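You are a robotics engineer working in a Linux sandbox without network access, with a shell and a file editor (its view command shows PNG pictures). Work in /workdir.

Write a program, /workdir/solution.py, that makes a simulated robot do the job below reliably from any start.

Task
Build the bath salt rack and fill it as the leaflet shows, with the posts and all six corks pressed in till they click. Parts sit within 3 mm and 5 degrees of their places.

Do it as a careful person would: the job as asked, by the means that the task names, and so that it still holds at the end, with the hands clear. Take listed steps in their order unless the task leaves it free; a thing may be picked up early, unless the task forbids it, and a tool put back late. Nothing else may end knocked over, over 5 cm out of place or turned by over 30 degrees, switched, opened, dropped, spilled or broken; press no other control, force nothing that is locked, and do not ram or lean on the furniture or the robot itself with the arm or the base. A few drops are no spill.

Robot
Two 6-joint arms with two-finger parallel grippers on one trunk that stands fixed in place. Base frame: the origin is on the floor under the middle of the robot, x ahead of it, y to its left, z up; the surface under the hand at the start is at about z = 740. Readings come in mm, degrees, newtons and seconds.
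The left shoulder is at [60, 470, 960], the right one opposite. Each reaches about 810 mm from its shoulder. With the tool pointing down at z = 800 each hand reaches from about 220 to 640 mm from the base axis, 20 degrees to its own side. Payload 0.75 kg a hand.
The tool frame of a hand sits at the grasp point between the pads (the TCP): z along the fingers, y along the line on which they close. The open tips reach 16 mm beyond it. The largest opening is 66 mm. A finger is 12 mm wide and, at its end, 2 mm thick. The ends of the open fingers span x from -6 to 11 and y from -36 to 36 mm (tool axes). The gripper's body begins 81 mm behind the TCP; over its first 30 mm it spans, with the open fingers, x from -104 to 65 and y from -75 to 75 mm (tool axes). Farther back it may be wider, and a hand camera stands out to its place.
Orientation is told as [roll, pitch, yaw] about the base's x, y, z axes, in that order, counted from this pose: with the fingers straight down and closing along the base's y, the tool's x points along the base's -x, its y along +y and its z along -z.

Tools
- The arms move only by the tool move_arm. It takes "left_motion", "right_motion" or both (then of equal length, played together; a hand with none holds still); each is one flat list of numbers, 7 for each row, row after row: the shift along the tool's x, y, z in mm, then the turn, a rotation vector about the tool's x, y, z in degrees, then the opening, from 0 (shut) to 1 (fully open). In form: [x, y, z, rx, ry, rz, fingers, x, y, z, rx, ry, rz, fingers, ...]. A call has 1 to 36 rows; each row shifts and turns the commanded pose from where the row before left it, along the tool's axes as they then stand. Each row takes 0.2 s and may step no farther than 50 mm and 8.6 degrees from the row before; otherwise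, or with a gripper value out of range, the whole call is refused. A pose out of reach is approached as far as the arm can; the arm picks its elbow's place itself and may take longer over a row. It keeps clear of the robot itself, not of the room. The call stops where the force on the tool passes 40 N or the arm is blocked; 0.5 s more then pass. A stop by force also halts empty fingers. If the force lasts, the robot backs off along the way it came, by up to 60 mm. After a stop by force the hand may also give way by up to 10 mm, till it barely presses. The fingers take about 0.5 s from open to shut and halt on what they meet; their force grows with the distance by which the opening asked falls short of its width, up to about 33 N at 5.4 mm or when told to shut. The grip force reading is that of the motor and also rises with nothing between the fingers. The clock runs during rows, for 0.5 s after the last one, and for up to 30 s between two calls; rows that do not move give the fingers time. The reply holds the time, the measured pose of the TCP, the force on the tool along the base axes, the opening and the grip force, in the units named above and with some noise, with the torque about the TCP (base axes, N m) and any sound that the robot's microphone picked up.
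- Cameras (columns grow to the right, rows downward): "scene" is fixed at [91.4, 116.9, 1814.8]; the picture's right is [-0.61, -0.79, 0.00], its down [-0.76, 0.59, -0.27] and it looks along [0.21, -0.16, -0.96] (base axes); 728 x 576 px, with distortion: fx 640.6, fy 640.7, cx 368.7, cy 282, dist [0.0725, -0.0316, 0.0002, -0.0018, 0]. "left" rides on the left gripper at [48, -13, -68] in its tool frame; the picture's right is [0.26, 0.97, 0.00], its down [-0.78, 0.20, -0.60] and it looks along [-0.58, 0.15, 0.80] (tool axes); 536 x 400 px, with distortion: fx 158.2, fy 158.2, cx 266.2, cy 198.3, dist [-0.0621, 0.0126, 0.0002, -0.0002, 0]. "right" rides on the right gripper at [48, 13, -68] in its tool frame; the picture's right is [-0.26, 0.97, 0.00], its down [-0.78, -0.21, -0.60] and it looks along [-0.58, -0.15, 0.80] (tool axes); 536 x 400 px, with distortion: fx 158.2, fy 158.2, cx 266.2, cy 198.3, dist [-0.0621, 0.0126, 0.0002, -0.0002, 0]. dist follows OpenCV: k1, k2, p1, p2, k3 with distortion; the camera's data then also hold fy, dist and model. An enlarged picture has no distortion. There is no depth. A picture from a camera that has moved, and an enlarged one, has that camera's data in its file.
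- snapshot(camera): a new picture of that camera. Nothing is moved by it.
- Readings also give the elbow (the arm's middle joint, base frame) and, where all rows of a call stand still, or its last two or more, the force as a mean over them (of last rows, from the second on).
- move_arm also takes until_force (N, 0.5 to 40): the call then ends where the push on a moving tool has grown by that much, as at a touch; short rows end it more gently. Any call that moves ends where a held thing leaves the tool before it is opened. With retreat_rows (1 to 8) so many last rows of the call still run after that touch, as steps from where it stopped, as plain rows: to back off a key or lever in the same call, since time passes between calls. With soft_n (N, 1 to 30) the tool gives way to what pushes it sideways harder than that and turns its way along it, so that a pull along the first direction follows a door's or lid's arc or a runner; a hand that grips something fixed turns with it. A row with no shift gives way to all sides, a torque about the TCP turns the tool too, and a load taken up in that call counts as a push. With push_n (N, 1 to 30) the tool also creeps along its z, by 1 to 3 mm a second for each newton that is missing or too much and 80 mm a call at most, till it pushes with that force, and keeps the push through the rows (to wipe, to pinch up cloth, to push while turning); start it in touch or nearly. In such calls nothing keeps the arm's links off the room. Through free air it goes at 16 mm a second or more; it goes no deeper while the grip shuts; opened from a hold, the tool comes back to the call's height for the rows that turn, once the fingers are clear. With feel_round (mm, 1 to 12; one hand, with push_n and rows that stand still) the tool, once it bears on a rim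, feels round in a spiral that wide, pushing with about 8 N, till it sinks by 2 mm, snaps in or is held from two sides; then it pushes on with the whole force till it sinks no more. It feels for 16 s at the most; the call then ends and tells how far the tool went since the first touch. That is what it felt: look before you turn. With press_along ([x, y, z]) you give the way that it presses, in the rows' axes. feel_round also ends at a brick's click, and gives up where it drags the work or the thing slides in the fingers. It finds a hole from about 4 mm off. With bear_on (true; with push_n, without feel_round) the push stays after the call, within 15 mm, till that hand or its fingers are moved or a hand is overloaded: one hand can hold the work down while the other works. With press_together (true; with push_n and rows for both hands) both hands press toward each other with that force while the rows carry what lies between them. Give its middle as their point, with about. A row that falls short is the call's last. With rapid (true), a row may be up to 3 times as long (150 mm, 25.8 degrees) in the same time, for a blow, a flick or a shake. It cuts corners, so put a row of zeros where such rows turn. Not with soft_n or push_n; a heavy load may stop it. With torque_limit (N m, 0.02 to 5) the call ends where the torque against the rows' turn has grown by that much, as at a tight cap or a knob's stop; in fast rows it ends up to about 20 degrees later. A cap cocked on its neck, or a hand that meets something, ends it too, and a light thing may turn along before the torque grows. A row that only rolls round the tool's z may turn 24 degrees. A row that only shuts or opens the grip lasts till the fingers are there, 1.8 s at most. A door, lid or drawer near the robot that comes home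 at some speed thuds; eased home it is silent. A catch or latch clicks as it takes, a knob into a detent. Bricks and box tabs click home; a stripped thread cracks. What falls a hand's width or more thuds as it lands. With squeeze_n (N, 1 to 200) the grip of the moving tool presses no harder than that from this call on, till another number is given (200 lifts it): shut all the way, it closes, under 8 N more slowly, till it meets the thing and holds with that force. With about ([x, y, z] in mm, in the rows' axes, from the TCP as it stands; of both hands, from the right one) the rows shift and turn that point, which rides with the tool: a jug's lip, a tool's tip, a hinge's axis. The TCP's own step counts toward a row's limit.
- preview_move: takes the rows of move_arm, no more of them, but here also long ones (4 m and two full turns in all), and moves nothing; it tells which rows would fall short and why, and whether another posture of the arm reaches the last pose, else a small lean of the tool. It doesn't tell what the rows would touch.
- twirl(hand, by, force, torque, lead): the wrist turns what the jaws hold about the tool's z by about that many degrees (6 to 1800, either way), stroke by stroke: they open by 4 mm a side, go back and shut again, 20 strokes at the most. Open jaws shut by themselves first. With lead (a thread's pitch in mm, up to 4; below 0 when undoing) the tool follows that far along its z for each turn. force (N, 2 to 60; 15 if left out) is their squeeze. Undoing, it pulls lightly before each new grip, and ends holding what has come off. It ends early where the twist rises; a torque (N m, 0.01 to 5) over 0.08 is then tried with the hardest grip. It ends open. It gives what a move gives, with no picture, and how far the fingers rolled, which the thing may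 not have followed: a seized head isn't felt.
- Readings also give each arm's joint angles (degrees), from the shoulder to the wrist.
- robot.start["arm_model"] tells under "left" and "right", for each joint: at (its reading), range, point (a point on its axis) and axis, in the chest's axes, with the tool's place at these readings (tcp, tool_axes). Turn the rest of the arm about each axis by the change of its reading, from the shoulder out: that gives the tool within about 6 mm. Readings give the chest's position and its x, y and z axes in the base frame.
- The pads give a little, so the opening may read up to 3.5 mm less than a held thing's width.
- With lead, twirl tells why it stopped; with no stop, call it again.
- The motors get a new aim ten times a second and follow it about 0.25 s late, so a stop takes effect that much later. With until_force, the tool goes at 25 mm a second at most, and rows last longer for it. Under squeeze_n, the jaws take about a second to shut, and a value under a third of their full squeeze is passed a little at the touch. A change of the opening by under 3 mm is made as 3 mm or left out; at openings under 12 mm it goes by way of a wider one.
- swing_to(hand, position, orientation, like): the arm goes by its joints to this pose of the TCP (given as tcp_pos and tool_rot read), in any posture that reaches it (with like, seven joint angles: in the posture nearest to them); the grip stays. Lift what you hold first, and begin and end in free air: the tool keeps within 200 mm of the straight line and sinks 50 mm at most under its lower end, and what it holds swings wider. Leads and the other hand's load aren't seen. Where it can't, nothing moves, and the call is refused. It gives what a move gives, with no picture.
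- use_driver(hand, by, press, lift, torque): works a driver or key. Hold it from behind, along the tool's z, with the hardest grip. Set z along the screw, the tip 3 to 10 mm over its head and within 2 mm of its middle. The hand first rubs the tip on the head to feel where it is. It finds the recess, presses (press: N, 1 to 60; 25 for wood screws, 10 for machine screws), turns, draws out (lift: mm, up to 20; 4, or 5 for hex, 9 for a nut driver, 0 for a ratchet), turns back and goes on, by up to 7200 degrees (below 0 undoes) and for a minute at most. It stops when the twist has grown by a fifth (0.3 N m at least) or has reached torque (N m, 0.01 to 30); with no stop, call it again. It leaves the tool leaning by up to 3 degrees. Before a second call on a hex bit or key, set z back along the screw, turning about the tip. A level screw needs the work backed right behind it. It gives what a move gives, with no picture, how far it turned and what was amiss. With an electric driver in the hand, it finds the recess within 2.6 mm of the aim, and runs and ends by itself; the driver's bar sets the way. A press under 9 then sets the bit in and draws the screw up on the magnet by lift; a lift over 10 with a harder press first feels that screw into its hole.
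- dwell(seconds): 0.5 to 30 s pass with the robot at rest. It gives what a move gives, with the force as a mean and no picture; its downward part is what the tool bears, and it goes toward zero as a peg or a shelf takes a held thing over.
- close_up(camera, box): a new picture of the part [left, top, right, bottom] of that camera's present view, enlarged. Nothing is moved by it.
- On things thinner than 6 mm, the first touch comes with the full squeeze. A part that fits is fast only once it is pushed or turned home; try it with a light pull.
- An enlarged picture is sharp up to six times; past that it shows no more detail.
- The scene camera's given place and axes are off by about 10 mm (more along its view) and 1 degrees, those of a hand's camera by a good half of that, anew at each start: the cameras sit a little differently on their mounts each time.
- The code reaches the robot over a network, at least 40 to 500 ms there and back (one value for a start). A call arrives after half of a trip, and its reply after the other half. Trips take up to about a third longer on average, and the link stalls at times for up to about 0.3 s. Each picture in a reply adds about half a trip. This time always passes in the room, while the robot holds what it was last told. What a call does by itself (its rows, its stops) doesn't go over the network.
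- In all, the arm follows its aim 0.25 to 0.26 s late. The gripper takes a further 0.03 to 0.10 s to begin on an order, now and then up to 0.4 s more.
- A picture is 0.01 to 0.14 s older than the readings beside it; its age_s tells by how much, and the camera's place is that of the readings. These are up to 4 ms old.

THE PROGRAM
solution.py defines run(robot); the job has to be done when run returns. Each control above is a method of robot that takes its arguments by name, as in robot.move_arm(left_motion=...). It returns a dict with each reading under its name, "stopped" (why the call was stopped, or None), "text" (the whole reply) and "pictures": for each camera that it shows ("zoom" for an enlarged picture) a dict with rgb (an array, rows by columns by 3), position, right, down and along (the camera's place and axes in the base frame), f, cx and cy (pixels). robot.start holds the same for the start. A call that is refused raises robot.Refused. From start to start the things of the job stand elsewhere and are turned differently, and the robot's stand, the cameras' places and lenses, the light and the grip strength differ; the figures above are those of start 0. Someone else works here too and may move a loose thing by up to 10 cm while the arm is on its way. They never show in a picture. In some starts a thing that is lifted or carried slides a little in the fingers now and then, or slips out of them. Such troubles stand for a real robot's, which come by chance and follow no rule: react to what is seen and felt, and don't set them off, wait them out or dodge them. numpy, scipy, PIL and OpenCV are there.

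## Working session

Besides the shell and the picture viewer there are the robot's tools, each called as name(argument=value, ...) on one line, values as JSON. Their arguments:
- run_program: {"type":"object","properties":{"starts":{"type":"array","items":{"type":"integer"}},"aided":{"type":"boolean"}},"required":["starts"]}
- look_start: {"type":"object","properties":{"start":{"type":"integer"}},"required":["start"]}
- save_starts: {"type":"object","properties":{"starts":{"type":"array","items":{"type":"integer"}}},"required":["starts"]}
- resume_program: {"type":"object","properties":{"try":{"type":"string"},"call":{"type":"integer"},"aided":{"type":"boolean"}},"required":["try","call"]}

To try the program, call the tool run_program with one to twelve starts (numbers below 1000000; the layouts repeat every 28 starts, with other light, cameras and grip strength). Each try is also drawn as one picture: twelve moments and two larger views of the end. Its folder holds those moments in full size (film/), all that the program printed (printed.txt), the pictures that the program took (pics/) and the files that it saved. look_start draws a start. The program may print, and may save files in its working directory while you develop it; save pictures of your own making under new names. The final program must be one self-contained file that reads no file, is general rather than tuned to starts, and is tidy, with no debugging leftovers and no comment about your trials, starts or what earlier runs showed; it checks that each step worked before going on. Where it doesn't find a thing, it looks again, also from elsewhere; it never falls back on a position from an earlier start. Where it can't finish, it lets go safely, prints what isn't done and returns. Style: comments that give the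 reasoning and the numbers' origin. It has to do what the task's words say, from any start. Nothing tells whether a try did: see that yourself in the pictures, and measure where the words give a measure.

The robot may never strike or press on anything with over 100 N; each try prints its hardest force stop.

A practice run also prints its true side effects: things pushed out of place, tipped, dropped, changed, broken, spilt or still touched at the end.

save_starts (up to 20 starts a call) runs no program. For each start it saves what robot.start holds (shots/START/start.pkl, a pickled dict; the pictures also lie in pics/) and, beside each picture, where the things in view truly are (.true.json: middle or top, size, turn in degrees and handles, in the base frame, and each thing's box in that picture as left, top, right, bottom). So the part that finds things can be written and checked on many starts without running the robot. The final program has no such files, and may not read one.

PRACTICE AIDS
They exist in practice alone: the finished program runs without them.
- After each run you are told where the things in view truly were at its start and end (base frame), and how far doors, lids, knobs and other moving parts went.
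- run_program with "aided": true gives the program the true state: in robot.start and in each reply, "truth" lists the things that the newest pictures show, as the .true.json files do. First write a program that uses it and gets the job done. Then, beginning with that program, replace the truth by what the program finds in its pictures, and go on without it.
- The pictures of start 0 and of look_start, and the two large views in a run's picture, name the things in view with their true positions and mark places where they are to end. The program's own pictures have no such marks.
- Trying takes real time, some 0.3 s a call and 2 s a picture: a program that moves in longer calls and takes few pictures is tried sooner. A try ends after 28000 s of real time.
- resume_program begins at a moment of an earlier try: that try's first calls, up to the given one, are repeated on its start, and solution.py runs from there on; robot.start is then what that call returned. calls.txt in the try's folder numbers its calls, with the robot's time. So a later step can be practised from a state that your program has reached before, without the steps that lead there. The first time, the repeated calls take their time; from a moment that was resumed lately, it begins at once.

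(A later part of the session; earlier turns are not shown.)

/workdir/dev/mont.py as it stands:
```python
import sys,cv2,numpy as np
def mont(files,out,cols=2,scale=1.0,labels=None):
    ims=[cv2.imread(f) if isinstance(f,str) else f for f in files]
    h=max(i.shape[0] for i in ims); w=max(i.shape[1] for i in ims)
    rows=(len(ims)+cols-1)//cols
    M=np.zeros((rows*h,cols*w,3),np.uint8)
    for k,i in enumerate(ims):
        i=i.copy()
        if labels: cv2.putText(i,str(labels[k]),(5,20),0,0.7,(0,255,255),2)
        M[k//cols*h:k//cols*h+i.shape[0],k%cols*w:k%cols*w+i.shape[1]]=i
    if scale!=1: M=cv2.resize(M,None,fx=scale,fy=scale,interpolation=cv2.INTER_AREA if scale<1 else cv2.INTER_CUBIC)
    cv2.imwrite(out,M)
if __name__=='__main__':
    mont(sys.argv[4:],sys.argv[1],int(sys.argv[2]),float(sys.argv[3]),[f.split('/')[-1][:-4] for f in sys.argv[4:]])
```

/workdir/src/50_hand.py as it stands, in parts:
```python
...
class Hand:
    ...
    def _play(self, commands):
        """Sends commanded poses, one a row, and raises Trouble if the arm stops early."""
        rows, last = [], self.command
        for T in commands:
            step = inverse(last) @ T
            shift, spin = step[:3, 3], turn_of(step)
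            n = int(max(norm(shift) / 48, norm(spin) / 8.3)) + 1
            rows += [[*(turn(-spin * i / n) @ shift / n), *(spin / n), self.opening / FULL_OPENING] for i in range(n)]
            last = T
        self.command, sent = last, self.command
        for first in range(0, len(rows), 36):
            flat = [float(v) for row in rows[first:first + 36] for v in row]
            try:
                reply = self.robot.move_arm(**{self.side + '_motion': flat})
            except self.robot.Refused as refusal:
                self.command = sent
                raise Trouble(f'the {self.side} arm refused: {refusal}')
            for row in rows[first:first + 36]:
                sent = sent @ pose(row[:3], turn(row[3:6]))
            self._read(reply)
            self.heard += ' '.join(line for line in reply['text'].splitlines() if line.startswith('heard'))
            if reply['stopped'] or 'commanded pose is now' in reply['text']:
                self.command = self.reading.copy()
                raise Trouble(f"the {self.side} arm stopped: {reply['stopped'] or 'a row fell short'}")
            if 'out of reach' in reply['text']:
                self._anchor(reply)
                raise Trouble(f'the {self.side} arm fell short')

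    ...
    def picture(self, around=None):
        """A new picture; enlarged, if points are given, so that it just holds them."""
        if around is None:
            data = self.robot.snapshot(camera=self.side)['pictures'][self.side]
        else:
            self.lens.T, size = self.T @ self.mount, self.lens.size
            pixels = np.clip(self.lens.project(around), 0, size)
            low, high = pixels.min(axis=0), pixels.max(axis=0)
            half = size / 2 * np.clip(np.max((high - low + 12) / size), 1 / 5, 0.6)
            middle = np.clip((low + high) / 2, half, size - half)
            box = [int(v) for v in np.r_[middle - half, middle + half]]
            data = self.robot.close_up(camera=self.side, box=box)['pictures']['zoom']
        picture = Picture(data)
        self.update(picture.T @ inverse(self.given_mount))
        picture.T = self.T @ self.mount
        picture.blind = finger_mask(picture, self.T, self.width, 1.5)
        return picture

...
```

View /tmp/m.png

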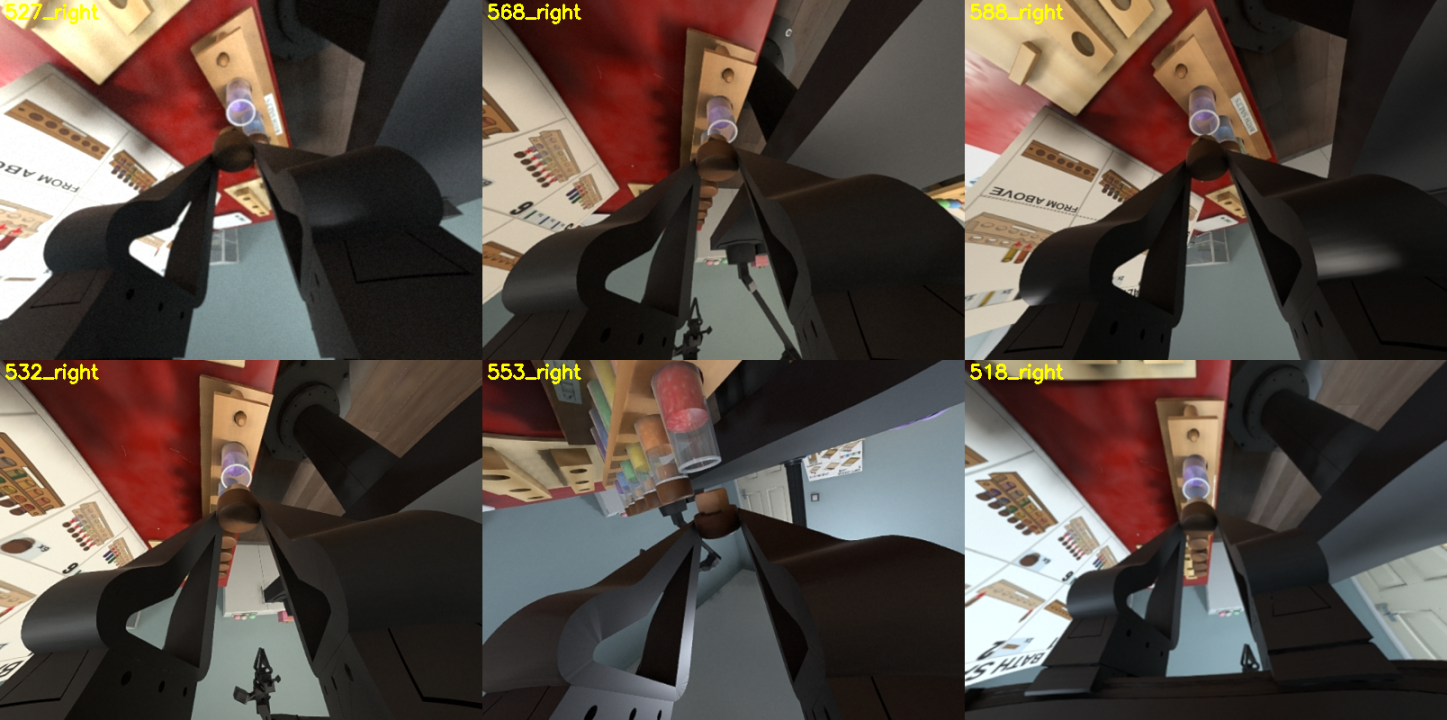

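run_program(starts=[170,171,173,176,178,180,183,184,185,189,190,191])

```text
start 170: the program ran to its end; ended at 1207 s after 545 calls; force stops 0; side effects: none; picture: runs/040_start170/film.png
truly, at the start (base frame, mm): salt rack foot middle [366.0, -118.0, 750.0], turned -91.0 degrees; rack rail middle [437.0, -405.0, 764.0], turned -90.0 degrees; salt tube middle [399.0, 169.0, 802.0], turned -92.0 degrees; salt tube middle [306.0, 93.0, 802.0], turned -92.0 degrees; salt tube middle [312.0, 252.0, 802.0], turned -92.0 degrees; salt tube middle [396.0, 89.0, 802.0], turned -92.0 degrees; salt tube middle [309.0, 173.0, 802.0], turned -92.0 degrees; salt tube middle [402.0, 249.0, 802.0], turned -92.0 degrees; rack post middle [300.0, -495.0, 792.0], turned -90.0 degrees; rack post middle [360.0, -495.0, 792.0], turned -90.0 degrees; tube cork middle [290.0, -255.0, 752.0], turned 39.0 degrees; tube cork middle [257.0, -342.0, 752.0], turned 125.0 degrees; tube cork middle [300.0, -425.0, 762.0], turned -90.0 degrees; tube cork middle [360.0, -305.0, 762.0], turned -90.0 degrees; tube cork middle [403.0, -355.0, 760.0], turned -92.0 degrees; tube cork middle [259.0, -471.0, 752.0], turned -40.0 degrees
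truly, at the end (base frame, mm): salt rack foot middle [270.0, -109.0, 750.0], turned -90.0 degrees; rack rail middle [270.0, -109.0, 820.0], turned -90.0 degrees; salt tube middle [270.0, -19.0, 807.0], turned -175.0 degrees; salt tube middle [270.0, -55.0, 807.0], turned 163.0 degrees; salt tube middle [270.0, -90.0, 807.0], turned -165.0 degrees; salt tube middle [269.0, -126.0, 807.0], turned -165.0 degrees; salt tube middle [271.0, -162.0, 808.0], turned 165.0 degrees; salt tube middle [270.0, -198.0, 807.0], turned 167.0 degrees; rack post middle [271.0, 11.0, 791.0], turned -75.0 degrees; rack post middle [270.0, -229.0, 791.0], turned -36.0 degrees; tube cork middle [271.0, -162.0, 864.0], turned -44.0 degrees; tube cork middle [270.0, -55.0, 864.0], turned 11.0 degrees; tube cork middle [270.0, -90.0, 864.0], turned -130.0 degrees; tube cork middle [270.0, -19.0, 864.0], turned -56.0 degrees; tube cork middle [270.0, -198.0, 864.0], turned -12.0 degrees; tube cork middle [269.0, -126.0, 864.0], turned -98.0 degrees
The rack is built and filled.

start 171: the program ran to its end; ended at 1167 s after 558 calls; force stops 0; side effects: none; picture: runs/040_start171/film.png
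truly, at the start (base frame, mm): salt rack foot middle [376.0, -10.0, 750.0], turned 89.0 degrees; rack rail middle [437.0, -305.0, 764.0], turned -90.0 degrees; salt tube middle [408.0, 277.0, 802.0], turned -87.0 degrees; salt tube middle [322.0, 192.0, 802.0], turned -87.0 degrees; salt tube middle [314.0, 352.0, 802.0], turned -87.0 degrees; salt tube middle [412.0, 197.0, 802.0], turned -87.0 degrees; salt tube middle [318.0, 272.0, 802.0], turned -87.0 degrees; salt tube middle [404.0, 357.0, 802.0], turned -87.0 degrees; rack post middle [300.0, -395.0, 792.0], turned -90.0 degrees; rack post middle [360.0, -395.0, 792.0], turned -90.0 degrees; tube cork middle [300.0, -205.0, 762.0], turned -90.0 degrees; tube cork middle [242.0, -327.0, 753.0], turned 88.0 degrees; tube cork middle [280.0, -145.0, 752.0], turned 37.0 degrees; tube cork middle [389.0, -253.0, 761.0], turned 1.0 degrees; tube cork middle [256.0, -232.0, 752.0], turned 66.0 degrees; tube cork middle [360.0, -325.0, 762.0], turned -90.0 degrees
truly, at the end (base frame, mm): salt rack foot middle [281.0, -25.0, 750.0], turned 89.0 degrees; rack rail middle [281.0, -26.0, 820.0], turned -90.0 degrees; salt tube middle [281.0, -115.0, 807.0], turned -169.0 degrees; salt tube middle [281.0, -78.0, 808.0], turned -136.0 degrees; salt tube middle [281.0, -43.0, 807.0], turned 118.0 degrees; salt tube middle [281.0, -7.0, 807.0], turned 165.0 degrees; salt tube middle [282.0, 29.0, 807.0], turned 154.0 degrees; salt tube middle [281.0, 65.0, 807.0], turned 101.0 degrees; rack post middle [282.0, 95.0, 791.0], turned -118.0 degrees; rack post middle [279.0, -145.0, 791.0], turned 91.0 degrees; tube cork middle [281.0, 65.0, 864.0], turned -170.0 degrees; tube cork middle [281.0, -115.0, 864.0], turned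 94.0 degrees; tube cork middle [281.0, -78.0, 864.0], turned -89.0 degrees; tube cork middle [281.0, -7.0, 864.0], turned 55.0 degrees; tube cork middle [282.0, 29.0, 864.0], turned -45.0 degrees; tube cork middle [281.0, -43.0, 864.0], turned -155.0 degrees
The rack is built and filled.

start 173: the program ran to its end; ended at 1168 s after 545 calls; force stops 0; side effects: none; picture: runs/040_start173/film.png
truly, at the start (base frame, mm): salt rack foot middle [513.0, -114.0, 750.0], turned -85.0 degrees; rack rail middle [537.0, -405.0, 764.0], turned -90.0 degrees; salt tube middle [499.0, 173.0, 802.0], turned -93.0 degrees; salt tube middle [406.0, 97.0, 802.0], turned -93.0 degrees; salt tube middle [413.0, 257.0, 802.0], turned -93.0 degrees; salt tube middle [496.0, 93.0, 802.0], turned -93.0 degrees; salt tube middle [409.0, 177.0, 802.0], turned -93.0 degrees; salt tube middle [503.0, 253.0, 802.0], turned -93.0 degrees; rack post middle [400.0, -495.0, 792.0], turned -90.0 degrees; rack post middle [460.0, -495.0, 792.0], turned -90.0 degrees; tube cork middle [400.0, -305.0, 762.0], turned -90.0 degrees; tube cork middle [393.0, -243.0, 752.0], turned -121.0 degrees; tube cork middle [355.0, -362.0, 752.0], turned -160.0 degrees; tube cork middle [460.0, -305.0, 762.0], turned -90.0 degrees; tube cork middle [460.0, -365.0, 762.0], turned -90.0 degrees; tube cork middle [359.0, -440.0, 752.0], turned -51.0 degrees
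truly, at the end (base frame, mm): salt rack foot middle [372.0, -105.0, 750.0], turned -90.0 degrees; rack rail middle [372.0, -105.0, 820.0], turned -90.0 degrees; salt tube middle [371.0, -15.0, 807.0], turned 160.0 degrees; salt tube middle [372.0, -50.0, 807.0], turned -149.0 degrees; salt tube middle [372.0, -86.0, 807.0], turned -75.0 degrees; salt tube middle [371.0, -122.0, 807.0], turned -165.0 degrees; salt tube middle [372.0, -158.0, 807.0], turned -45.0 degrees; salt tube middle [374.0, -194.0, 807.0], turned -44.0 degrees; rack post middle [372.0, 15.0, 791.0], turned -16.0 degrees; rack post middle [373.0, -225.0, 791.0], turned -47.0 degrees; tube cork middle [371.0, -15.0, 864.0], turned 159.0 degrees; tube cork middle [374.0, -194.0, 864.0], turned -94.0 degrees; tube cork middle [372.0, -86.0, 864.0], turned -176.0 degrees; tube cork middle [372.0, -50.0, 864.0], turned 1.0 degrees; tube cork middle [371.0, -122.0, 864.0], turned 24.0 degrees; tube cork middle [372.0, -158.0, 864.0], turned -97.0 degrees
The rack is built and filled.

start 176: the program ran to its end; ended at 469 s after 215 calls; force stops 0; side effects: none; picture: runs/040_start176/film.png
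truly, at the start (base frame, mm): salt rack foot middle [549.0, -40.0, 750.0], turned -88.0 degrees; rack rail middle [587.0, -355.0, 764.0], turned -90.0 degrees; salt tube middle [558.0, 246.0, 802.0], turned -89.0 degrees; salt tube middle [470.0, 164.0, 802.0], turned -89.0 degrees; salt tube middle [466.0, 324.0, 802.0], turned -89.0 degrees; salt tube middle [560.0, 166.0, 802.0], turned -89.0 degrees; salt tube middle [468.0, 244.0, 802.0], turned -89.0 degrees; salt tube middle [556.0, 326.0, 802.0], turned -89.0 degrees; rack post middle [450.0, -445.0, 792.0], turned -90.0 degrees; rack post middle [510.0, -445.0, 792.0], turned -90.0 degrees; tube cork middle [409.0, -284.0, 752.0], turned -55.0 degrees; tube cork middle [407.0, -438.0, 752.0], turned -107.0 degrees; tube cork middle [414.0, -191.0, 752.0], turned -112.0 degrees; tube cork middle [510.0, -255.0, 762.0], turned -90.0 degrees; tube cork middle [636.0, -330.0, 752.0], turned 175.0 degrees; tube cork middle [554.0, -405.0, 760.0], turned 90.0 degrees
truly, at the end (base frame, mm): salt rack foot middle [429.0, -37.0, 750.0], turned -91.0 degrees; rack rail middle [587.0, -355.0, 764.0], turned -90.0 degrees; salt tube middle [558.0, 246.0, 802.0], turned -89.0 degrees; salt tube middle [470.0, 164.0, 802.0], turned -89.0 degrees; salt tube middle [466.0, 324.0, 802.0], turned -89.0 degrees; salt tube middle [560.0, 166.0, 802.0], turned -89.0 degrees; salt tube middle [468.0, 244.0, 802.0], turned -89.0 degrees; salt tube middle [556.0, 326.0, 802.0], turned -89.0 degrees; rack post middle [431.0, 83.0, 791.0], turned -80.0 degrees; rack post middle [532.0, -452.0, 768.0], turned -125.0 degrees; tube cork middle [409.0, -284.0, 752.0], turned -55.0 degrees; tube cork middle [407.0, -438.0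, 752.0], turned -107.0 degrees; tube cork middle [451.0, -553.0, 752.0], turned -111.0 degrees; tube cork middle [510.0, -255.0, 762.0], turned -90.0 degrees; tube cork middle [636.0, -330.0, 752.0], turned 175.0 degrees; tube cork middle [554.0, -405.0, 761.0], turned 90.0 degrees
Stopped: the post is not seen in the fingers.
While putting a part back: the post is not seen in the fingers.
While putting a part back: the post is not seen in the fingers.
Not done: right post, rail, red tube, cork of the red tube, orange tube, cork of the orange tube, yellow tube, cork of the yellow tube, green tube, cork of the green tube, blue tube, cork of the blue tube, purple tube, cork of the purple tube.

start 178: the program ran to its end; ended at 1309 s after 585 calls; force stops 0; side effects: none; picture: runs/040_start178/film.png
truly, at the start (base frame, mm): salt rack foot middle [496.0, -62.0, 750.0], turned -91.0 degrees; rack rail middle [537.0, -355.0, 764.0], turned -90.0 degrees; salt tube middle [491.0, 217.0, 802.0], turned -90.0 degrees; salt tube middle [401.0, 137.0, 802.0], turned -90.0 degrees; salt tube middle [402.0, 297.0, 802.0], turned -90.0 degrees; salt tube middle [491.0, 137.0, 802.0], turned -90.0 degrees; salt tube middle [401.0, 217.0, 802.0], turned -90.0 degrees; salt tube middle [492.0, 297.0, 802.0], turned -90.0 degrees; rack post middle [400.0, -445.0, 792.0], turned -90.0 degrees; rack post middle [460.0, -445.0, 792.0], turned -90.0 degrees; tube cork middle [360.0, -190.0, 753.0], turned 5.0 degrees; tube cork middle [356.0, -355.0, 752.0], turned -165.0 degrees; tube cork middle [429.0, -359.0, 761.0], turned -96.0 degrees; tube cork middle [586.0, -318.0, 752.0], turned 82.0 degrees; tube cork middle [410.0, -208.0, 752.0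], turned 76.0 degrees; tube cork middle [489.0, -360.0, 761.0], turned -89.0 degrees
truly, at the end (base frame, mm): salt rack foot middle [380.0, -67.0, 750.0], turned -91.0 degrees; rack rail middle [379.0, -68.0, 820.0], turned 88.0 degrees; salt tube middle [382.0, 22.0, 807.0], turned 179.0 degrees; salt tube middle [381.0, -13.0, 807.0], turned 180.0 degrees; salt tube middle [381.0, -49.0, 807.0], turned -175.0 degrees; salt tube middle [380.0, -85.0, 807.0], turned -167.0 degrees; salt tube middle [378.0, -121.0, 808.0], turned -61.0 degrees; salt tube middle [377.0, -157.0, 807.0], turned -18.0 degrees; rack post middle [383.0, 52.0, 791.0], turned 29.0 degrees; rack post middle [377.0, -187.0, 791.0], turned -60.0 degrees; tube cork middle [378.0, -121.0, 864.0], turned 86.0 degrees; tube cork middle [381.0, -13.0, 864.0], turned 131.0 degrees; tube cork middle [380.0, -85.0, 864.0], turned -21.0 degrees; tube cork middle [382.0, 22.0, 864.0], turned -150.0 degrees; tube cork middle [377.0, -157.0, 864.0], turned 47.0 degrees; tube cork middle [381.0, -49.0, 864.0], turned -10.0 degrees
The rack is built and filled.

start 180: the program ran to its end; ended at 1200 s after 519 calls; force stops 0; side effects: none; picture: runs/040_start180/film.png
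truly, at the start (base frame, mm): salt rack foot middle [554.0, 38.0, 750.0], turned -94.0 degrees; rack rail middle [587.0, -255.0, 764.0], turned -90.0 degrees; salt tube middle [565.0, 335.0, 802.0], turned -90.0 degrees; salt tube middle [475.0, 255.0, 802.0], turned -90.0 degrees; salt tube middle [475.0, 415.0, 802.0], turned -90.0 degrees; salt tube middle [565.0, 255.0, 802.0], turned -90.0 degrees; salt tube middle [475.0, 335.0, 802.0], turned -90.0 degrees; salt tube middle [565.0, 415.0, 802.0], turned -90.0 degrees; rack post middle [450.0, -345.0, 792.0], turned -90.0 degrees; rack post middle [510.0, -345.0, 792.0], turned -90.0 degrees; tube cork middle [510.0, -155.0, 762.0], turned 93.0 degrees; tube cork middle [481.0, -259.0, 761.0], turned -107.0 degrees; tube cork middle [409.0, -328.0, 752.0], turned 164.0 degrees; tube cork middle [466.0, -105.0, 752.0], turned -118.0 degrees; tube cork middle [510.0, -215.0, 762.0], turned -90.0 degrees; tube cork middle [409.0, -188.0, 752.0], turned 171.0 degrees
truly, at the end (base frame, mm): salt rack foot middle [419.0, 22.0, 750.0], turned -89.0 degrees; rack rail middle [419.0, 22.0, 820.0], turned -89.0 degrees; salt tube middle [417.0, 112.0, 807.0], turned -169.0 degrees; salt tube middle [419.0, 77.0, 807.0], turned -164.0 degrees; salt tube middle [419.0, 40.0, 807.0], turned 157.0 degrees; salt tube middle [419.0, 5.0, 807.0], turned -164.0 degrees; salt tube middle [421.0, -31.0, 807.0], turned 166.0 degrees; salt tube middle [420.0, -67.0, 808.0], turned -77.0 degrees; rack post middle [417.0, 142.0, 791.0], turned -124.0 degrees; rack post middle [421.0, -98.0, 791.0], turned -90.0 degrees; tube cork middle [417.0, 112.0, 864.0], turned 37.0 degrees; tube cork middle [419.0, 5.0, 864.0],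 turned 160.0 degrees; tube cork middle [421.0, -31.0, 864.0], turned 64.0 degrees; tube cork middle [420.0, -67.0, 864.0], turned -102.0 degrees; tube cork middle [419.0, 40.0, 864.0], turned -122.0 degrees; tube cork middle [419.0, 77.0, 864.0], turned -113.0 degrees
The rack is built and filled.

start 183: the program ran to its end; ended at 1151 s after 560 calls; force stops 0; side effects: none; picture: runs/040_start183/film.png
truly, at the start (base frame, mm): salt rack foot middle [442.0, 98.0, 750.0], turned 65.0 degrees; rack rail middle [537.0, -205.0, 764.0], turned -90.0 degrees; salt tube middle [498.0, 406.0, 802.0], turned -89.0 degrees; salt tube middle [409.0, 325.0, 802.0], turned -89.0 degrees; salt tube middle [407.0, 485.0, 802.0], turned -89.0 degrees; salt tube middle [499.0, 326.0, 802.0], turned -89.0 degrees; salt tube middle [408.0, 405.0, 802.0], turned -89.0 degrees; salt tube middle [497.0, 486.0, 802.0], turned -89.0 degrees; rack post middle [400.0, -295.0, 792.0], turned -90.0 degrees; rack post middle [460.0, -295.0, 792.0], turned -90.0 degrees; tube cork middle [400.0, -105.0, 762.0], turned -90.0 degrees; tube cork middle [358.0, -136.0, 752.0], turned -179.0 degrees; tube cork middle [400.0, -225.0, 762.0], turned -90.0 degrees; tube cork middle [358.0, -277.0, 752.0], turned -158.0 degrees; tube cork middle [356.0, -78.0, 752.0], turned -108.0 degrees; tube cork middle [460.0, -225.0, 762.0], turned -90.0 degrees
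truly, at the end (base frame, mm): salt rack foot middle [365.0, 60.0, 750.0], turned 90.0 degrees; rack rail middle [365.0, 60.0, 820.0], turned -91.0 degrees; salt tube middle [365.0, -29.0, 807.0], turned 147.0 degrees; salt tube middle [366.0, 7.0, 808.0], turned 106.0 degrees; salt tube middle [366.0, 43.0, 807.0], turned 93.0 degrees; salt tube middle [366.0, 79.0, 807.0], turned 164.0 degrees; salt tube middle [367.0, 115.0, 807.0], turned 108.0 degrees; salt tube middle [366.0, 151.0, 807.0], turned 105.0 degrees; rack post middle [366.0, 180.0, 791.0], turned 39.0 degrees; rack post middle [365.0, -60.0, 791.0], turned 135.0 degrees; tube cork middle [366.0, 151.0, 864.0], turned -176.0 degrees; tube cork middle [367.0, 115.0, 864.0], turned -102.0 degrees; tube cork middle [366.0, 79.0, 864.0], turned -137.0 degrees; tube cork middle [366.0, 7.0, 864.0], turned -34.0 degrees; tube cork middle [365.0, -29.0, 864.0], turned 3.0 degrees; tube cork middle [366.0, 43.0, 864.0], turned -15.0 degrees
The rack is built and filled.

start 184: the program ran to its end; ended at 910 s after 464 calls; force stops 0; side effects: none; picture: runs/040_start184/film.png
truly, at the start (base frame, mm): salt rack foot middle [449.0, -114.0, 750.0], turned 81.0 degrees; rack rail middle [537.0, -405.0, 764.0], turned -90.0 degrees; salt tube middle [515.0, 185.0, 802.0], turned -90.0 degrees; salt tube middle [425.0, 105.0, 802.0], turned -90.0 degrees; salt tube middle [425.0, 265.0, 802.0], turned -90.0 degrees; salt tube middle [515.0, 105.0, 802.0], turned -90.0 degrees; salt tube middle [425.0, 185.0, 802.0], turned -90.0 degrees; salt tube middle [515.0, 265.0, 802.0], turned -90.0 degrees; rack post middle [400.0, -495.0, 792.0], turned -90.0 degrees; rack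 post middle [460.0, -495.0, 792.0], turned -90.0 degrees; tube cork middle [400.0, -305.0, 762.0], turned -90.0 degrees; tube cork middle [358.0, -375.0, 752.0], turned -157.0 degrees; tube cork middle [400.0, -425.0, 762.0], turned -90.0 degrees; tube cork middle [460.0, -305.0, 762.0], turned -90.0 degrees; tube cork middle [460.0, -365.0, 762.0], turned -90.0 degrees; tube cork middle [354.0, -465.0, 752.0], turned -130.0 degrees
truly, at the end (base frame, mm): salt rack foot middle [368.0, -94.0, 750.0], turned 90.0 degrees; rack rail middle [368.0, -94.0, 820.0], turned -90.0 degrees; salt tube middle [368.0, -183.0, 807.0], turned -165.0 degrees; salt tube middle [369.0, -147.0, 807.0], turned -165.0 degrees; salt tube middle [368.0, -112.0, 807.0], turned -164.0 degrees; salt tube middle [369.0, -76.0, 807.0], turned -145.0 degrees; salt tube middle [368.0, -40.0, 807.0], turned -143.0 degrees; salt tube middle [368.0, -4.0, 807.0], turned 170.0 degrees; rack post middle [368.0, 26.0, 791.0], turned -151.0 degrees; rack post middle [368.0, -214.0, 791.0], turned -169.0 degrees; tube cork middle [368.0, -40.0, 864.0], turned -20.0 degrees; tube cork middle [368.0, -112.0, 864.0], turned 152.0 degrees; tube cork middle [369.0, -147.0, 864.0], turned 30.0 degrees; tube cork middle [368.0, -4.0, 864.0], turned -67.0 degrees; tube cork middle [369.0, -76.0, 864.0], turned -9.0 degrees; tube cork middle [368.0, -183.0, 864.0], turned 178.0 degrees
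The rack is built and filled.

start 185: the program ran to its end; ended at 980 s after 491 calls; force stops 0; side effects: none; picture: runs/040_start185/film.png
truly, at the start (base frame, mm): salt rack foot middle [483.0, 32.0, 750.0], turned -86.0 degrees; rack rail middle [537.0, -255.0, 764.0], turned -90.0 degrees; salt tube middle [503.0, 317.0, 802.0], turned -90.0 degrees; salt tube middle [413.0, 237.0, 802.0], turned -90.0 degrees; salt tube middle [413.0, 397.0, 802.0], turned -90.0 degrees; salt tube middle [503.0, 237.0, 802.0], turned -90.0 degrees; salt tube middle [413.0, 317.0, 802.0], turned -90.0 degrees; salt tube middle [503.0, 397.0, 802.0], turned -90.0 degrees; rack post middle [400.0, -345.0, 792.0], turned -90.0 degrees; rack post middle [460.0, -345.0, 792.0], turned -90.0 degrees; tube cork middle [360.0, -317.0, 752.0], turned -180.0 degrees; tube cork middle [381.0, -106.0, 752.0], turned 126.0 degrees; tube cork middle [400.0, -275.0, 762.0], turned -90.0 degrees; tube cork middle [356.0, -269.0, 752.0], turned -151.0 degrees; tube cork middle [429.0, -179.0, 761.0], turned 15.0 degrees; tube cork middle [460.0, -275.0, 762.0], turned -90.0 degrees
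truly, at the end (base frame, mm): salt rack foot middle [373.0, 20.0, 750.0], turned -90.0 degrees; rack rail middle [373.0, 20.0, 820.0], turned -90.0 degrees; salt tube middle [374.0, 110.0, 807.0], turned 145.0 degrees; salt tube middle [374.0, 74.0, 807.0], turned 165.0 degrees; salt tube middle [374.0, 38.0, 807.0], turned 144.0 degrees; salt tube middle [373.0, 3.0, 807.0], turned 165.0 degrees; salt tube middle [373.0, -34.0, 807.0], turned 156.0 degrees; salt tube middle [373.0, -69.0, 808.0], turned 166.0 degrees; rack post middle [374.0, 140.0, 791.0], turned 29.0 degrees; rack post middle [372.0, -100.0, 791.0], turned -90.0 degrees; tube cork middle [373.0, -34.0, 864.0], turned -78.0 degrees; tube cork middle [373.0, -69.0, 864.0], turned 44.0 degrees; tube cork middle [373.0, 3.0, 864.0], turned -5.0 degrees; tube cork middle [374.0, 74.0, 864.0], turned -61.0 degrees; tube cork middle [374.0, 110.0, 864.0], turned -98.0 degrees; tube cork middle [374.0, 38.0, 864.0], turned -11.0 degrees
The rack is built and filled.

start 189: the program ran to its end; ended at 1202 s after 520 calls; force stops 0; side effects: none; picture: runs/040_start189/film.png
truly, at the start (base frame, mm): salt rack foot middle [536.0, -59.0, 750.0], turned -102.0 degrees; rack rail middle [587.0, -355.0, 764.0], turned -90.0 degrees; salt tube middle [559.0, 242.0, 802.0], turned -88.0 degrees; salt tube middle [472.0, 159.0, 802.0], turned -88.0 degrees; salt tube middle [467.0, 319.0, 802.0], turned -88.0 degrees; salt tube middle [562.0, 162.0, 802.0], turned -88.0 degrees; salt tube middle [469.0, 239.0, 802.0], turned -88.0 degrees; salt tube middle [557.0, 322.0, 802.0], turned -88.0 degrees; rack post middle [450.0, -445.0, 792.0], turned -90.0 degrees; rack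 post middle [510.0, -445.0, 792.0], turned -90.0 degrees; tube cork middle [450.0, -255.0, 762.0], turned -90.0 degrees; tube cork middle [450.0, -315.0, 762.0], turned -90.0 degrees; tube cork middle [395.0, -370.0, 753.0], turned -114.0 degrees; tube cork middle [419.0, -199.0, 752.0], turned -146.0 degrees; tube cork middle [554.0, -330.0, 760.0], turned -109.0 degrees; tube cork middle [510.0, -375.0, 762.0], turned -90.0 degrees
truly, at the end (base frame, mm): salt rack foot middle [433.0, -50.0, 750.0], turned -92.0 degrees; rack rail middle [433.0, -50.0, 820.0], turned 88.0 degrees; salt tube middle [436.0, 41.0, 807.0], turned -165.0 degrees; salt tube middle [435.0, 4.0, 807.0], turned -147.0 degrees; salt tube middle [433.0, -32.0, 807.0], turned 164.0 degrees; salt tube middle [432.0, -68.0, 807.0], turned -178.0 degrees; salt tube middle [431.0, -103.0, 807.0], turned -168.0 degrees; salt tube middle [430.0, -139.0, 807.0], turned -168.0 degrees; rack post middle [437.0, 70.0, 791.0], turned -97.0 degrees; rack post middle [428.0, -170.0, 791.0], turned -61.0 degrees; tube cork middle [435.0, 4.0, 864.0], turned -149.0 degrees; tube cork middle [433.0, -32.0, 864.0], turned -11.0 degrees; tube cork middle [436.0, 41.0, 864.0], turned 15.0 degrees; tube cork middle [431.0, -103.0, 864.0], turned -20.0 degrees; tube cork middle [430.0, -139.0, 864.0], turned -20.0 degrees; tube cork middle [432.0, -68.0, 864.0], turned -28.0 degrees
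The rack is built and filled.

start 190: the program ran to its end; ended at 1477 s after 602 calls; force stops 0; side effects: none; picture: runs/040_start190/film.png
truly, at the start (base frame, mm): salt rack foot middle [492.0, -68.0, 750.0], turned -88.0 degrees; rack rail middle [537.0, -355.0, 764.0], turned -90.0 degrees; salt tube middle [504.0, 236.0, 802.0], turned -91.0 degrees; salt tube middle [413.0, 158.0, 802.0], turned -91.0 degrees; salt tube middle [416.0, 318.0, 802.0], turned -91.0 degrees; salt tube middle [503.0, 156.0, 802.0], turned -91.0 degrees; salt tube middle [414.0, 238.0, 802.0], turned -91.0 degrees; salt tube middle [506.0, 316.0, 802.0], turned -91.0 degrees; rack post middle [400.0, -445.0, 792.0], turned -90.0 degrees; rack post middle [460.0, -445.0, 792.0], turned -90.0 degrees; tube cork middle [407.0, -173.0, 752.0], turned -120.0 degrees; tube cork middle [400.0, -315.0, 762.0], turned -90.0 degrees; tube cork middle [460.0, -255.0, 762.0], turned 42.0 degrees; tube cork middle [354.0, -318.0, 752.0], turned -100.0 degrees; tube cork middle [460.0, -315.0, 762.0], turned -90.0 degrees; tube cork middle [357.0, -414.0, 752.0], turned 71.0 degrees
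truly, at the end (base frame, mm): salt rack foot middle [377.0, -42.0, 750.0], turned -91.0 degrees; rack rail middle [377.0, -42.0, 820.0], turned -91.0 degrees; salt tube middle [379.0, 48.0, 807.0], turned -166.0 degrees; salt tube middle [379.0, 12.0, 807.0], turned 179.0 degrees; salt tube middle [378.0, -24.0, 807.0], turned 150.0 degrees; salt tube middle [378.0, -59.0, 807.0], turned -166.0 degrees; salt tube middle [377.0, -95.0, 807.0], turned -166.0 degrees; salt tube middle [376.0, -132.0, 807.0], turned 162.0 degrees; rack post middle [380.0, 78.0, 791.0], turned -90.0 degrees; rack post middle [375.0, -162.0, 791.0], turned -58.0 degrees; tube cork middle [376.0, -132.0, 864.0], turned -173.0 degrees; tube cork middle [379.0, 12.0, 864.0], turned 13.0 degrees; tube cork middle [379.0, 48.0, 864.0], turned -27.0 degrees; tube cork middle [378.0, -59.0, 864.0], turned -158.0 degrees; tube cork middle [378.0, -24.0, 864.0], turned -41.0 degrees; tube cork middle [377.0, -95.0, 864.0], turned -54.0 degrees
The rack is built and filled.

start 191: the program ran to its end; ended at 1389 s after 589 calls; force stops 0; side effects: none; picture: runs/040_start191/film.png
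truly, at the start (base frame, mm): salt rack foot middle [385.0, -111.0, 750.0], turned -90.0 degrees; rack rail middle [437.0, -405.0, 764.0], turned -90.0 degrees; salt tube middle [405.0, 172.0, 802.0], turned -90.0 degrees; salt tube middle [315.0, 92.0, 802.0], turned -90.0 degrees; salt tube middle [315.0, 252.0, 802.0], turned -90.0 degrees; salt tube middle [405.0, 92.0, 802.0], turned -90.0 degrees; salt tube middle [315.0, 172.0, 802.0], turned -90.0 degrees; rack post middle [300.0, -495.0, 792.0], turned -90.0 degrees; rack post middle [360.0, -495.0, 792.0], turned -90.0 degrees; tube cork middle [256.0, -389.0, 752.0], turned 148.0 degrees; tube cork middle [300.0, -365.0, 762.0], turned -90.0 degrees; tube cork middle [300.0, -425.0, 762.0], turned -90.0 degrees; tube cork middle [360.0, -305.0, 762.0], turned -90.0 degrees; tube cork middle [360.0, -365.0, 762.0], turned -90.0 degrees; tube cork middle [293.0, -256.0, 752.0], turned -75.0 degrees; cork and rail board middle [370.0, -405.0, 751.0], turned -90.0 degrees
truly, at the end (base frame, mm): salt rack foot middle [274.0, -106.0, 750.0], turned -89.0 degrees; rack rail middle [274.0, -106.0, 820.0], turned -89.0 degrees; salt tube middle [274.0, -16.0, 807.0], turned 166.0 degrees; salt tube middle [274.0, -52.0, 807.0], turned 165.0 degrees; salt tube middle [274.0, -87.0, 807.0], turned -169.0 degrees; salt tube middle [275.0, -123.0, 807.0], turned -165.0 degrees; salt tube middle [275.0, -159.0, 807.0], turned -44.0 degrees; salt tube middle [275.0, -195.0, 808.0], turned -46.0 degrees; rack post middle [273.0, 14.0, 791.0], turned -84.0 degrees; rack post middle [276.0, -226.0, 791.0], turned -37.0 degrees; tube cork middle [275.0, -123.0, 864.0], turned 120.0 degrees; tube cork middle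 [274.0, -52.0, 864.0], turned -166.0 degrees; tube cork middle [275.0, -159.0, 864.0], turned 179.0 degrees; tube cork middle [274.0, -16.0, 864.0], turned -44.0 degrees; tube cork middle [274.0, -87.0, 864.0], turned 131.0 degrees; tube cork middle [275.0, -195.0, 864.0], turned -172.0 degrees
The rack is built and filled.
```

```bash
cd /workdir; awk '{printf "%s:%s ", $1, $4} END{print ""}' runs/040_start176/calls.txt | sed 's/move_arm/m/g; s/close_up/Z/g; s/snapshot/S/g' | cut -c600-; ls runs/040_start176/pics/*.png | tail -42 | xargs -n1 basename | tr '\n' ' '
```

```text
 119:m 120:m 121:m 122:Z 123:S 124:m 125:Z 126:m 127:m 128:m 129:m 130:m 131:m 132:m 133:m 134:m 135:m 136:m 137:m 138:m 139:m 140:m 141:m 142:m 143:Z 144:m 145:m 146:m 147:m 148:m 149:m 150:m 151:m 152:m 153:m 154:m 155:Z 156:m 157:m 158:m 159:Z 160:S 161:m 162:Z 163:m 164:m 165:m 166:m 167:m 168:m 169:m 170:m 171:m 172:m 173:m 174:m 175:Z 176:S 177:m 178:m 179:m 180:Z 181:S 182:m 183:m 184:Z 185:S 186:m 187:m 188:Z 189:S 190:m 191:m 192:Z 193:S 194:m 195:m 196:Z 197:S 198:m 199:m 200:m 201:Z 202:S 203:m 204:m 205:Z 206:S 207:m 208:Z 209:S 210:m 211:m 212:m 213:m 214:m 215:m 
055_zoom.png 062_zoom.png 067_zoom.png 068_right.png 073_zoom.png 074_right.png 083_right.png 091_right.png 101_right.png 104_zoom.png 111_zoom.png 116_zoom.png 117_right.png 123_zoom.png 139_zoom.png 147_zoom.png 151_zoom.png 152_right.png 154_zoom.png 175_zoom.png 188_zoom.png 192_zoom.png 193_right.png 196_zoom.png 210_zoom.png 211_right.png 215_zoom.png 216_right.png 220_zoom.png 221_right.png 224_zoom.png 225_right.png 229_zoom.png 230_right.png 233_zoom.png 234_right.png 239_zoom.png 240_right.png 243_zoom.png 244_right.png 246_zoom.png 247_right.png 
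```

```bash
cd /workdir/runs/040_start176/pics && python3 /workdir/dev/mont.py /tmp/m.png 3 0.95 192_zoom.png 196_zoom.png 210_zoom.png 211_right.png 215_zoom.png 220_zoom.png 224_zoom.png 243_zoom.png 246_zoom.png
```

```text
(no output)
```

View /tmp/m.png

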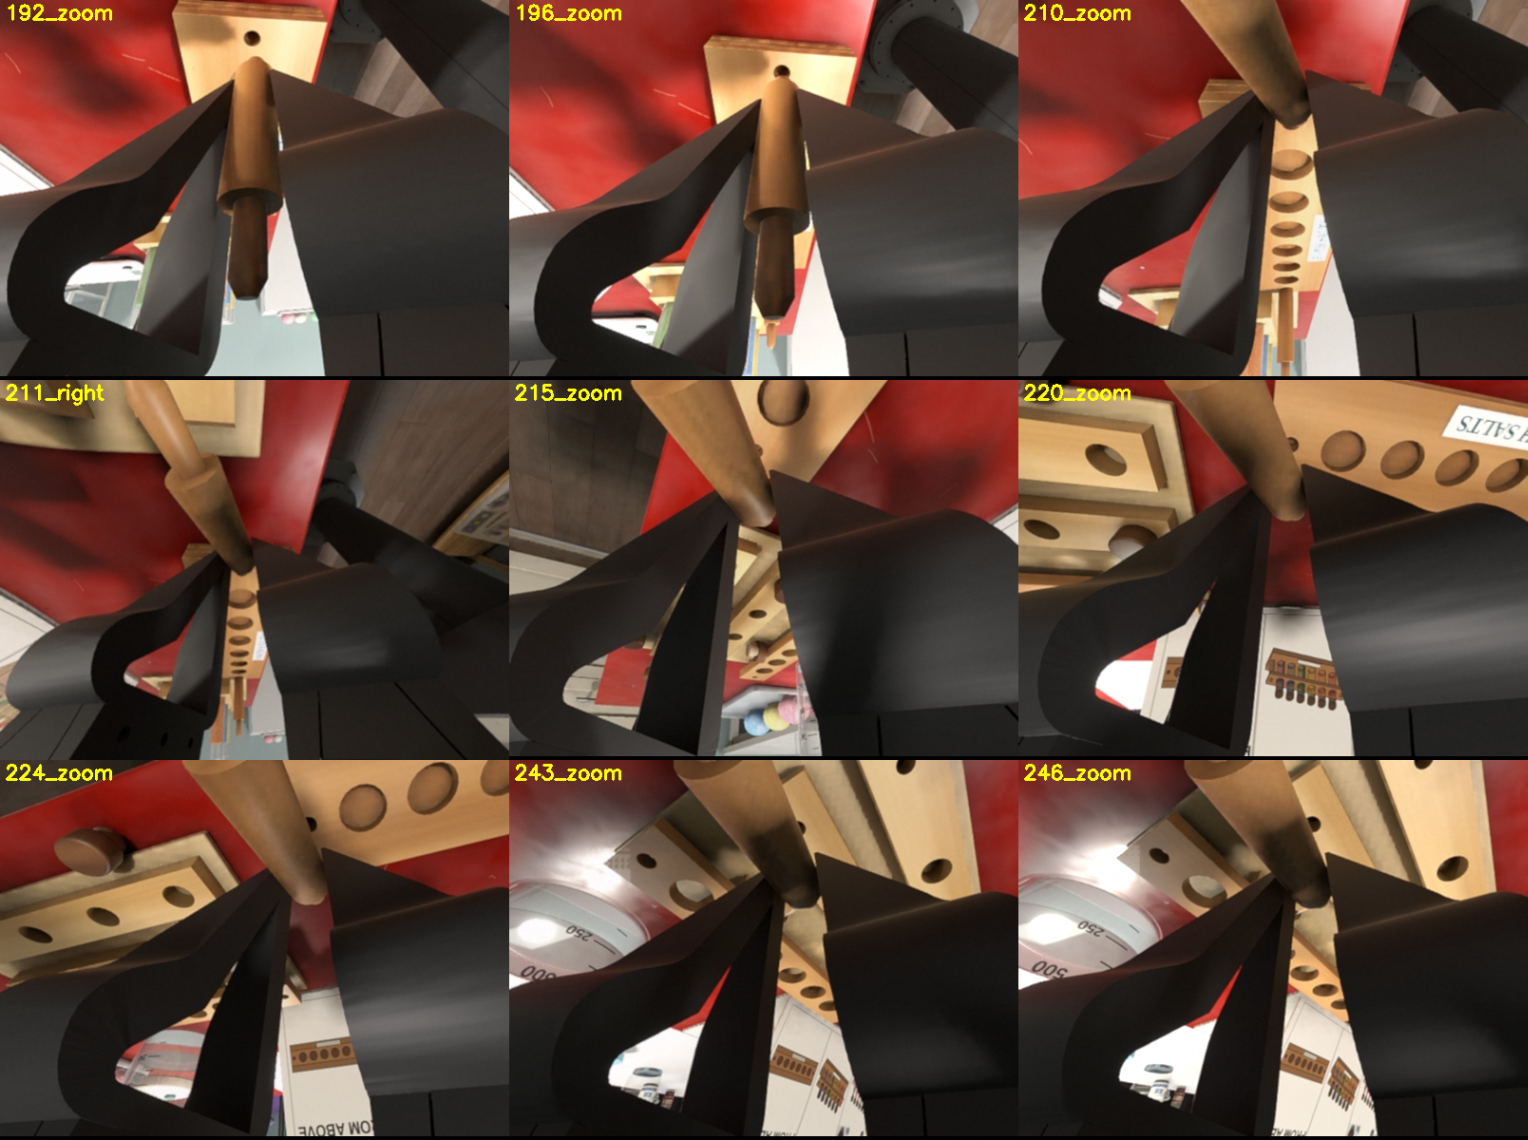

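```bash
cd /workdir && sed -n 123,142p runs/040_start176/calls.txt | tr '\n' ';'; echo; sed -n 158,178p runs/040_start176/calls.txt | tr '\n' ';'; echo; for r in runs/037_start*; do echo $r; grep -E "enter post|  sunk|  press|snap" $r/log.txt | awk '/enter post/{p=1} /enter (rail|tube|cork)/{p=0} p' | sed 's/  */ /g' | cut -c1-60 | tr '\n' '|' | cut -c1-1000; echo; done | head -8
```

```text
123 264.3 s snapshot;124 266.6 s move_arm;125 266.7 s close_up;126 271.2 s move_arm;127 273.6 s move_arm;128 276.0 s move_arm;129 278.5 s move_arm;130 280.9 s move_arm;131 283.4 s move_arm;132 285.0 s move_arm;133 288.4 s move_arm;134 290.4 s move_arm;135 292.9 s move_arm;136 295.2 s move_arm;137 296.9 s move_arm;138 298.9 s move_arm;139 301.1 s move_arm;140 302.7 s move_arm;141 304.7 s move_arm;142 306.5 s move_arm;
158 334.0 s move_arm;159 334.1 s close_up;160 334.3 s snapshot;161 340.4 s move_arm;162 340.5 s close_up;163 345.0 s move_arm;164 346.6 s move_arm;165 348.6 s move_arm;166 350.2 s move_arm;167 351.6 s move_arm;168 353.1 s move_arm;169 354.5 s move_arm;170 355.9 s move_arm;171 357.4 s move_arm;172 358.8 s move_arm;173 360.2 s move_arm;174 361.2 s move_arm;175 361.3 s close_up;176 361.6 s snapshot;177 368.4 s move_arm;178 369.6 s move_arm;
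runs/037_start142
[105] enter post 14 0 0 peck 0.17 0.24 -3.76|[106] enter post 14 0 0 right -4.06 2.32 -9.08|[107] sunk [-0.5 -1.2 3.6] [-1.7 -7.1 -0.6]|[108] press 4 [-2.1 -1.9 1.8] [-1.2 -7.8 2.5] 14.4|[109] press 7 [-2.1 -1.6 1.4] [-1.4 -4.9 12.4] 14.4|[110] ROBOT: heard: snap|[110] press 10 [-2.5 -1.2 0.3] [-0.8 -6.2 17.2] 14.4|[132] enter post 14 0 0 peck 3.13 -1.68 0.26|[133] enter post 14 0 0 rock -1.79 -0.86 -0.63|[136] enter post 14 0 1 peck 2.15 0.92 0.42|[137] enter post 14 0 1 rock -0.15 0.81 -0.54|[139] enter post 14 0 2 peck 0.34 -0.27 -1.01|[140] enter post 14 0 2 rock -2.15 -0.77 -1.53|[144] enter post 14 1 0 peck -0.11 0.92 -3.7|[145] enter post 14 1 0 right -2.85 1.98 -6.86|[146] sunk [-0.6 0.3 2. ] [-0.4 0.8 1. ]|[147] press 4 [-2.4 0.3 0.8] [0.7 0. 1.4] 14.4|[148] press 7 [-2.8 -0.3 -0.8] [-1.4 -3.3 9.7] 14.4|[149] ROBOT: heard: snap|[149] press 10 [-2.6 -0. -1.7] [ 0.2 -0.8 15.3] 14.4|[170] sunk [0.7 0.8 0.3] [1.6 1.8 1.7]|[197] sunk [-0.8 -1.4 14.2] [ 0.7 -3. -0.7]|[200] sunk [-0.

runs/037_start143
[91] enter post 14 0 0 peck -0.09 0.29 -4.3|[92] enter post 14 0 0 right -2.46 1.57 -9.37|[93] sunk [-0.8 -0.1 1.7] [ 0.4 0. -1.9]|[94] press 4 [-1.5 -0.4 1.4] [2.1 1.3 5.2] 14.6|[95] press 7 [-1.5 -0.5 1.2] [-1. -7.4 12.2] 14.6|[96] ROBOT: heard: snap|[96] press 10 [-1.3 -0.6 0.1] [-0.4 -2.2 13.6] 14.6|[115] enter post 14 0 0 peck 2.12 -0.98 -0.11|[116] enter post 14 0 0 rock -2.11 -1.43 -3.06|[117] enter post 14 0 0 right -3.61 -2.19 -6.85|[118] sunk [ 0.4 -1.9 2.9] [-1.8 -2.5 -0.2]|[119] press 4 [ 0. -2.9 2.4] [0.4 1.3 1.3] 14.6|[120] press 7 [ 0.2 -3.6 0.4] [-4.4 -2.1 8.5] 14.6|[121] ROBOT: heard: snap|[121] press 10 [-0.4 -2.6 -0.7] [-4.1 -2.3 17.3] 14.6|[139] sunk [ 0.2 -0.7 0.5] [-1.9 -1.2 -1.1]|[162] sunk [-0.9 1.2 7.2] [-0.9 3.5 -3.7]|[165] sunk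 [-0.9 -0.4 1.2] [-2.4 7.3 -1.7]|[187] sunk [0.1 0.8 8. ] [ 4. -9.2 -1. ]|[192] sunk [ 0.7 -0.8 1.2] [-1.2 2.4 -2.3]|[216] sunk [ 0.4 -1.7 14.1] [-0.7 0.5 -1.1]|[220] sunk [ 0.1 -1.2 0.8] [ 3.1 -5.5 -0.1]|[241] sunk [-0.4 -1.6 12.1] [ 1

runs/037_start145
[80] enter post 14 0 0 peck 1.26 -1.9 0.11|[81] enter post 14 0 0 rock -1.61 0.58 -2.31|[82] enter post 14 0 0 right -5.01 1.77 -9.98|[83] sunk [-0.1 -1.5 1. ] [0.8 1.7 1.7]|[84] press 4 [ 0. -1.4 0.6] [1.4 0.8 9.1] 14.2|[85] ROBOT: heard: snap|[85] press 7 [-0.3 -1.6 -0.2] [ 4.5 4.4 14.9] 14.2|[105] enter post 14 0 0 peck 3.78 -0.41 -0.27|[106] enter post 14 0 0 rock -1.25 -2.62 -1.69|[108] enter post 14 0 1 peck 0.17 1.39 -0.68|[109] enter post 14 0 1 rock -0.41 -1.16 -1.16|[111] enter post 14 0 2 peck 1.0 -2.82 -1.51|[112] enter post 14 0 2 rock 0.55 -4.2 -1.19|[117] enter post 14 1 0 peck -0.29 0.42 -2.77|[118] enter post 14 1 0 rock -1.92 -0.02 -2.7|[119] enter post 14 1 0 right -3.74 -0.25 -6.54|[120] sunk [-2.1 -1.4 3.2] [-5.4 -4.1 -0.1]|[121] press 4 [-1.4 -2.2 2.1] [-2.1 -0.8 2.2] 14.5|[122] press 7 [-2. -2.7 0. ] [-3.2 -2.4 9. ] 14.5|[123] ROBOT: heard: snap|[123] press 10 [-2.6 -1.7 -1. ] [-4.7 -2.8 16.3] 14.5|[145] sunk [-0.3 -0.5 1.3] [-0.7 -1.2 -1.6]|[170] sunk [ 1.4 -0.1
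```

```bash
cd /workdir && cat > solution.py <<'EOF'
def run(robot):
    s=robot.start
    print(s.get('right_tcp_pos'),s.get('right_tool_rot'),s.get('right_ft_force'),s.get('right_gripper_width'),s.get('right_gripper_force'))
    r=robot.snapshot(camera='right')
    robot.close_up(camera='right',box=[180,90,380,240])
    for t in r['truth']:
        if 'post' in t['name'] or 'foot' in t['name']: print({k:v for k,v in t.items() if k in('name','centre','yaw','tilt','foot_top_z')})
EOF
```

```text
(no output)
```

resume_program(try="040_start176", call=166, aided=true)

```text
start 176: the program ran to its end; ended at 351 s after 2 calls; force stops 0; side effects: salt post1 is still touched; picture: runs/041_start176/film.png
truly, at the start (base frame, mm): salt rack foot middle [549.0, -40.0, 750.0], turned -88.0 degrees; rack rail middle [587.0, -355.0, 764.0], turned -90.0 degrees; salt tube middle [558.0, 246.0, 802.0], turned -89.0 degrees; salt tube middle [470.0, 164.0, 802.0], turned -89.0 degrees; salt tube middle [466.0, 324.0, 802.0], turned -89.0 degrees; salt tube middle [560.0, 166.0, 802.0], turned -89.0 degrees; salt tube middle [468.0, 244.0, 802.0], turned -89.0 degrees; salt tube middle [556.0, 326.0, 802.0], turned -89.0 degrees; rack post middle [450.0, -445.0, 792.0], turned -90.0 degrees; rack post middle [510.0, -445.0, 792.0], turned -90.0 degrees; tube cork middle [409.0, -284.0, 752.0], turned -55.0 degrees; tube cork middle [407.0, -438.0, 752.0], turned -107.0 degrees; tube cork middle [414.0, -191.0, 752.0], turned -112.0 degrees; tube cork middle [510.0, -255.0, 762.0], turned -90.0 degrees; tube cork middle [636.0, -330.0, 752.0], turned 175.0 degrees; tube cork middle [554.0, -405.0, 760.0], turned 90.0 degrees
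truly, at the end (base frame, mm): salt rack foot middle [430.0, -37.0, 750.0], turned -91.0 degrees; rack rail middle [587.0, -355.0, 764.0], turned -90.0 degrees; salt tube middle [558.0, 246.0, 802.0], turned -89.0 degrees; salt tube middle [470.0, 164.0, 802.0], turned -89.0 degrees; salt tube middle [466.0, 324.0, 802.0], turned -89.0 degrees; salt tube middle [560.0, 166.0, 802.0], turned -89.0 degrees; salt tube middle [468.0, 244.0, 802.0], turned -89.0 degrees; salt tube middle [556.0, 326.0, 802.0], turned -89.0 degrees; rack post middle [431.0, 83.0, 791.0], turned -80.0 degrees; rack post middle [429.0, -157.0, 801.0], turned -56.0 degrees; tube cork middle [409.0, -284.0, 752.0], turned -55.0 degrees; tube cork middle [407.0, -438.0, 752.0], turned -107.0 degrees; tube cork middle [451.0, -553.0, 752.0], turned -111.0 degrees; tube cork middle [510.0, -255.0, 762.0], turned -90.0 degrees; tube cork middle [636.0, -330.0, 752.0], turned 175.0 degrees; tube cork middle [554.0, -405.0, 761.0], turned 90.0 degrees
[427.9, -154.5, 791.6] [0.3, -2.6, 113.6] [1.9, 0.6, 0.1] 14.4 32.7
{'name': 'salt rack foot', 'centre': [430.0, -37.0, 750.0], 'yaw': -91.0, 'tilt': 0, 'foot_top_z': [740.0, 759.0]}
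{'name': 'rack post', 'centre': [431.0, 83.0, 791.0], 'yaw': -80.0, 'tilt': 0, 'foot_top_z': [749.0, 833.0]}
{'name': 'rack post', 'centre': [429.0, -157.0, 801.0], 'yaw': -56.0, 'tilt': 3, 'foot_top_z': [759.0, 844.0]}
```

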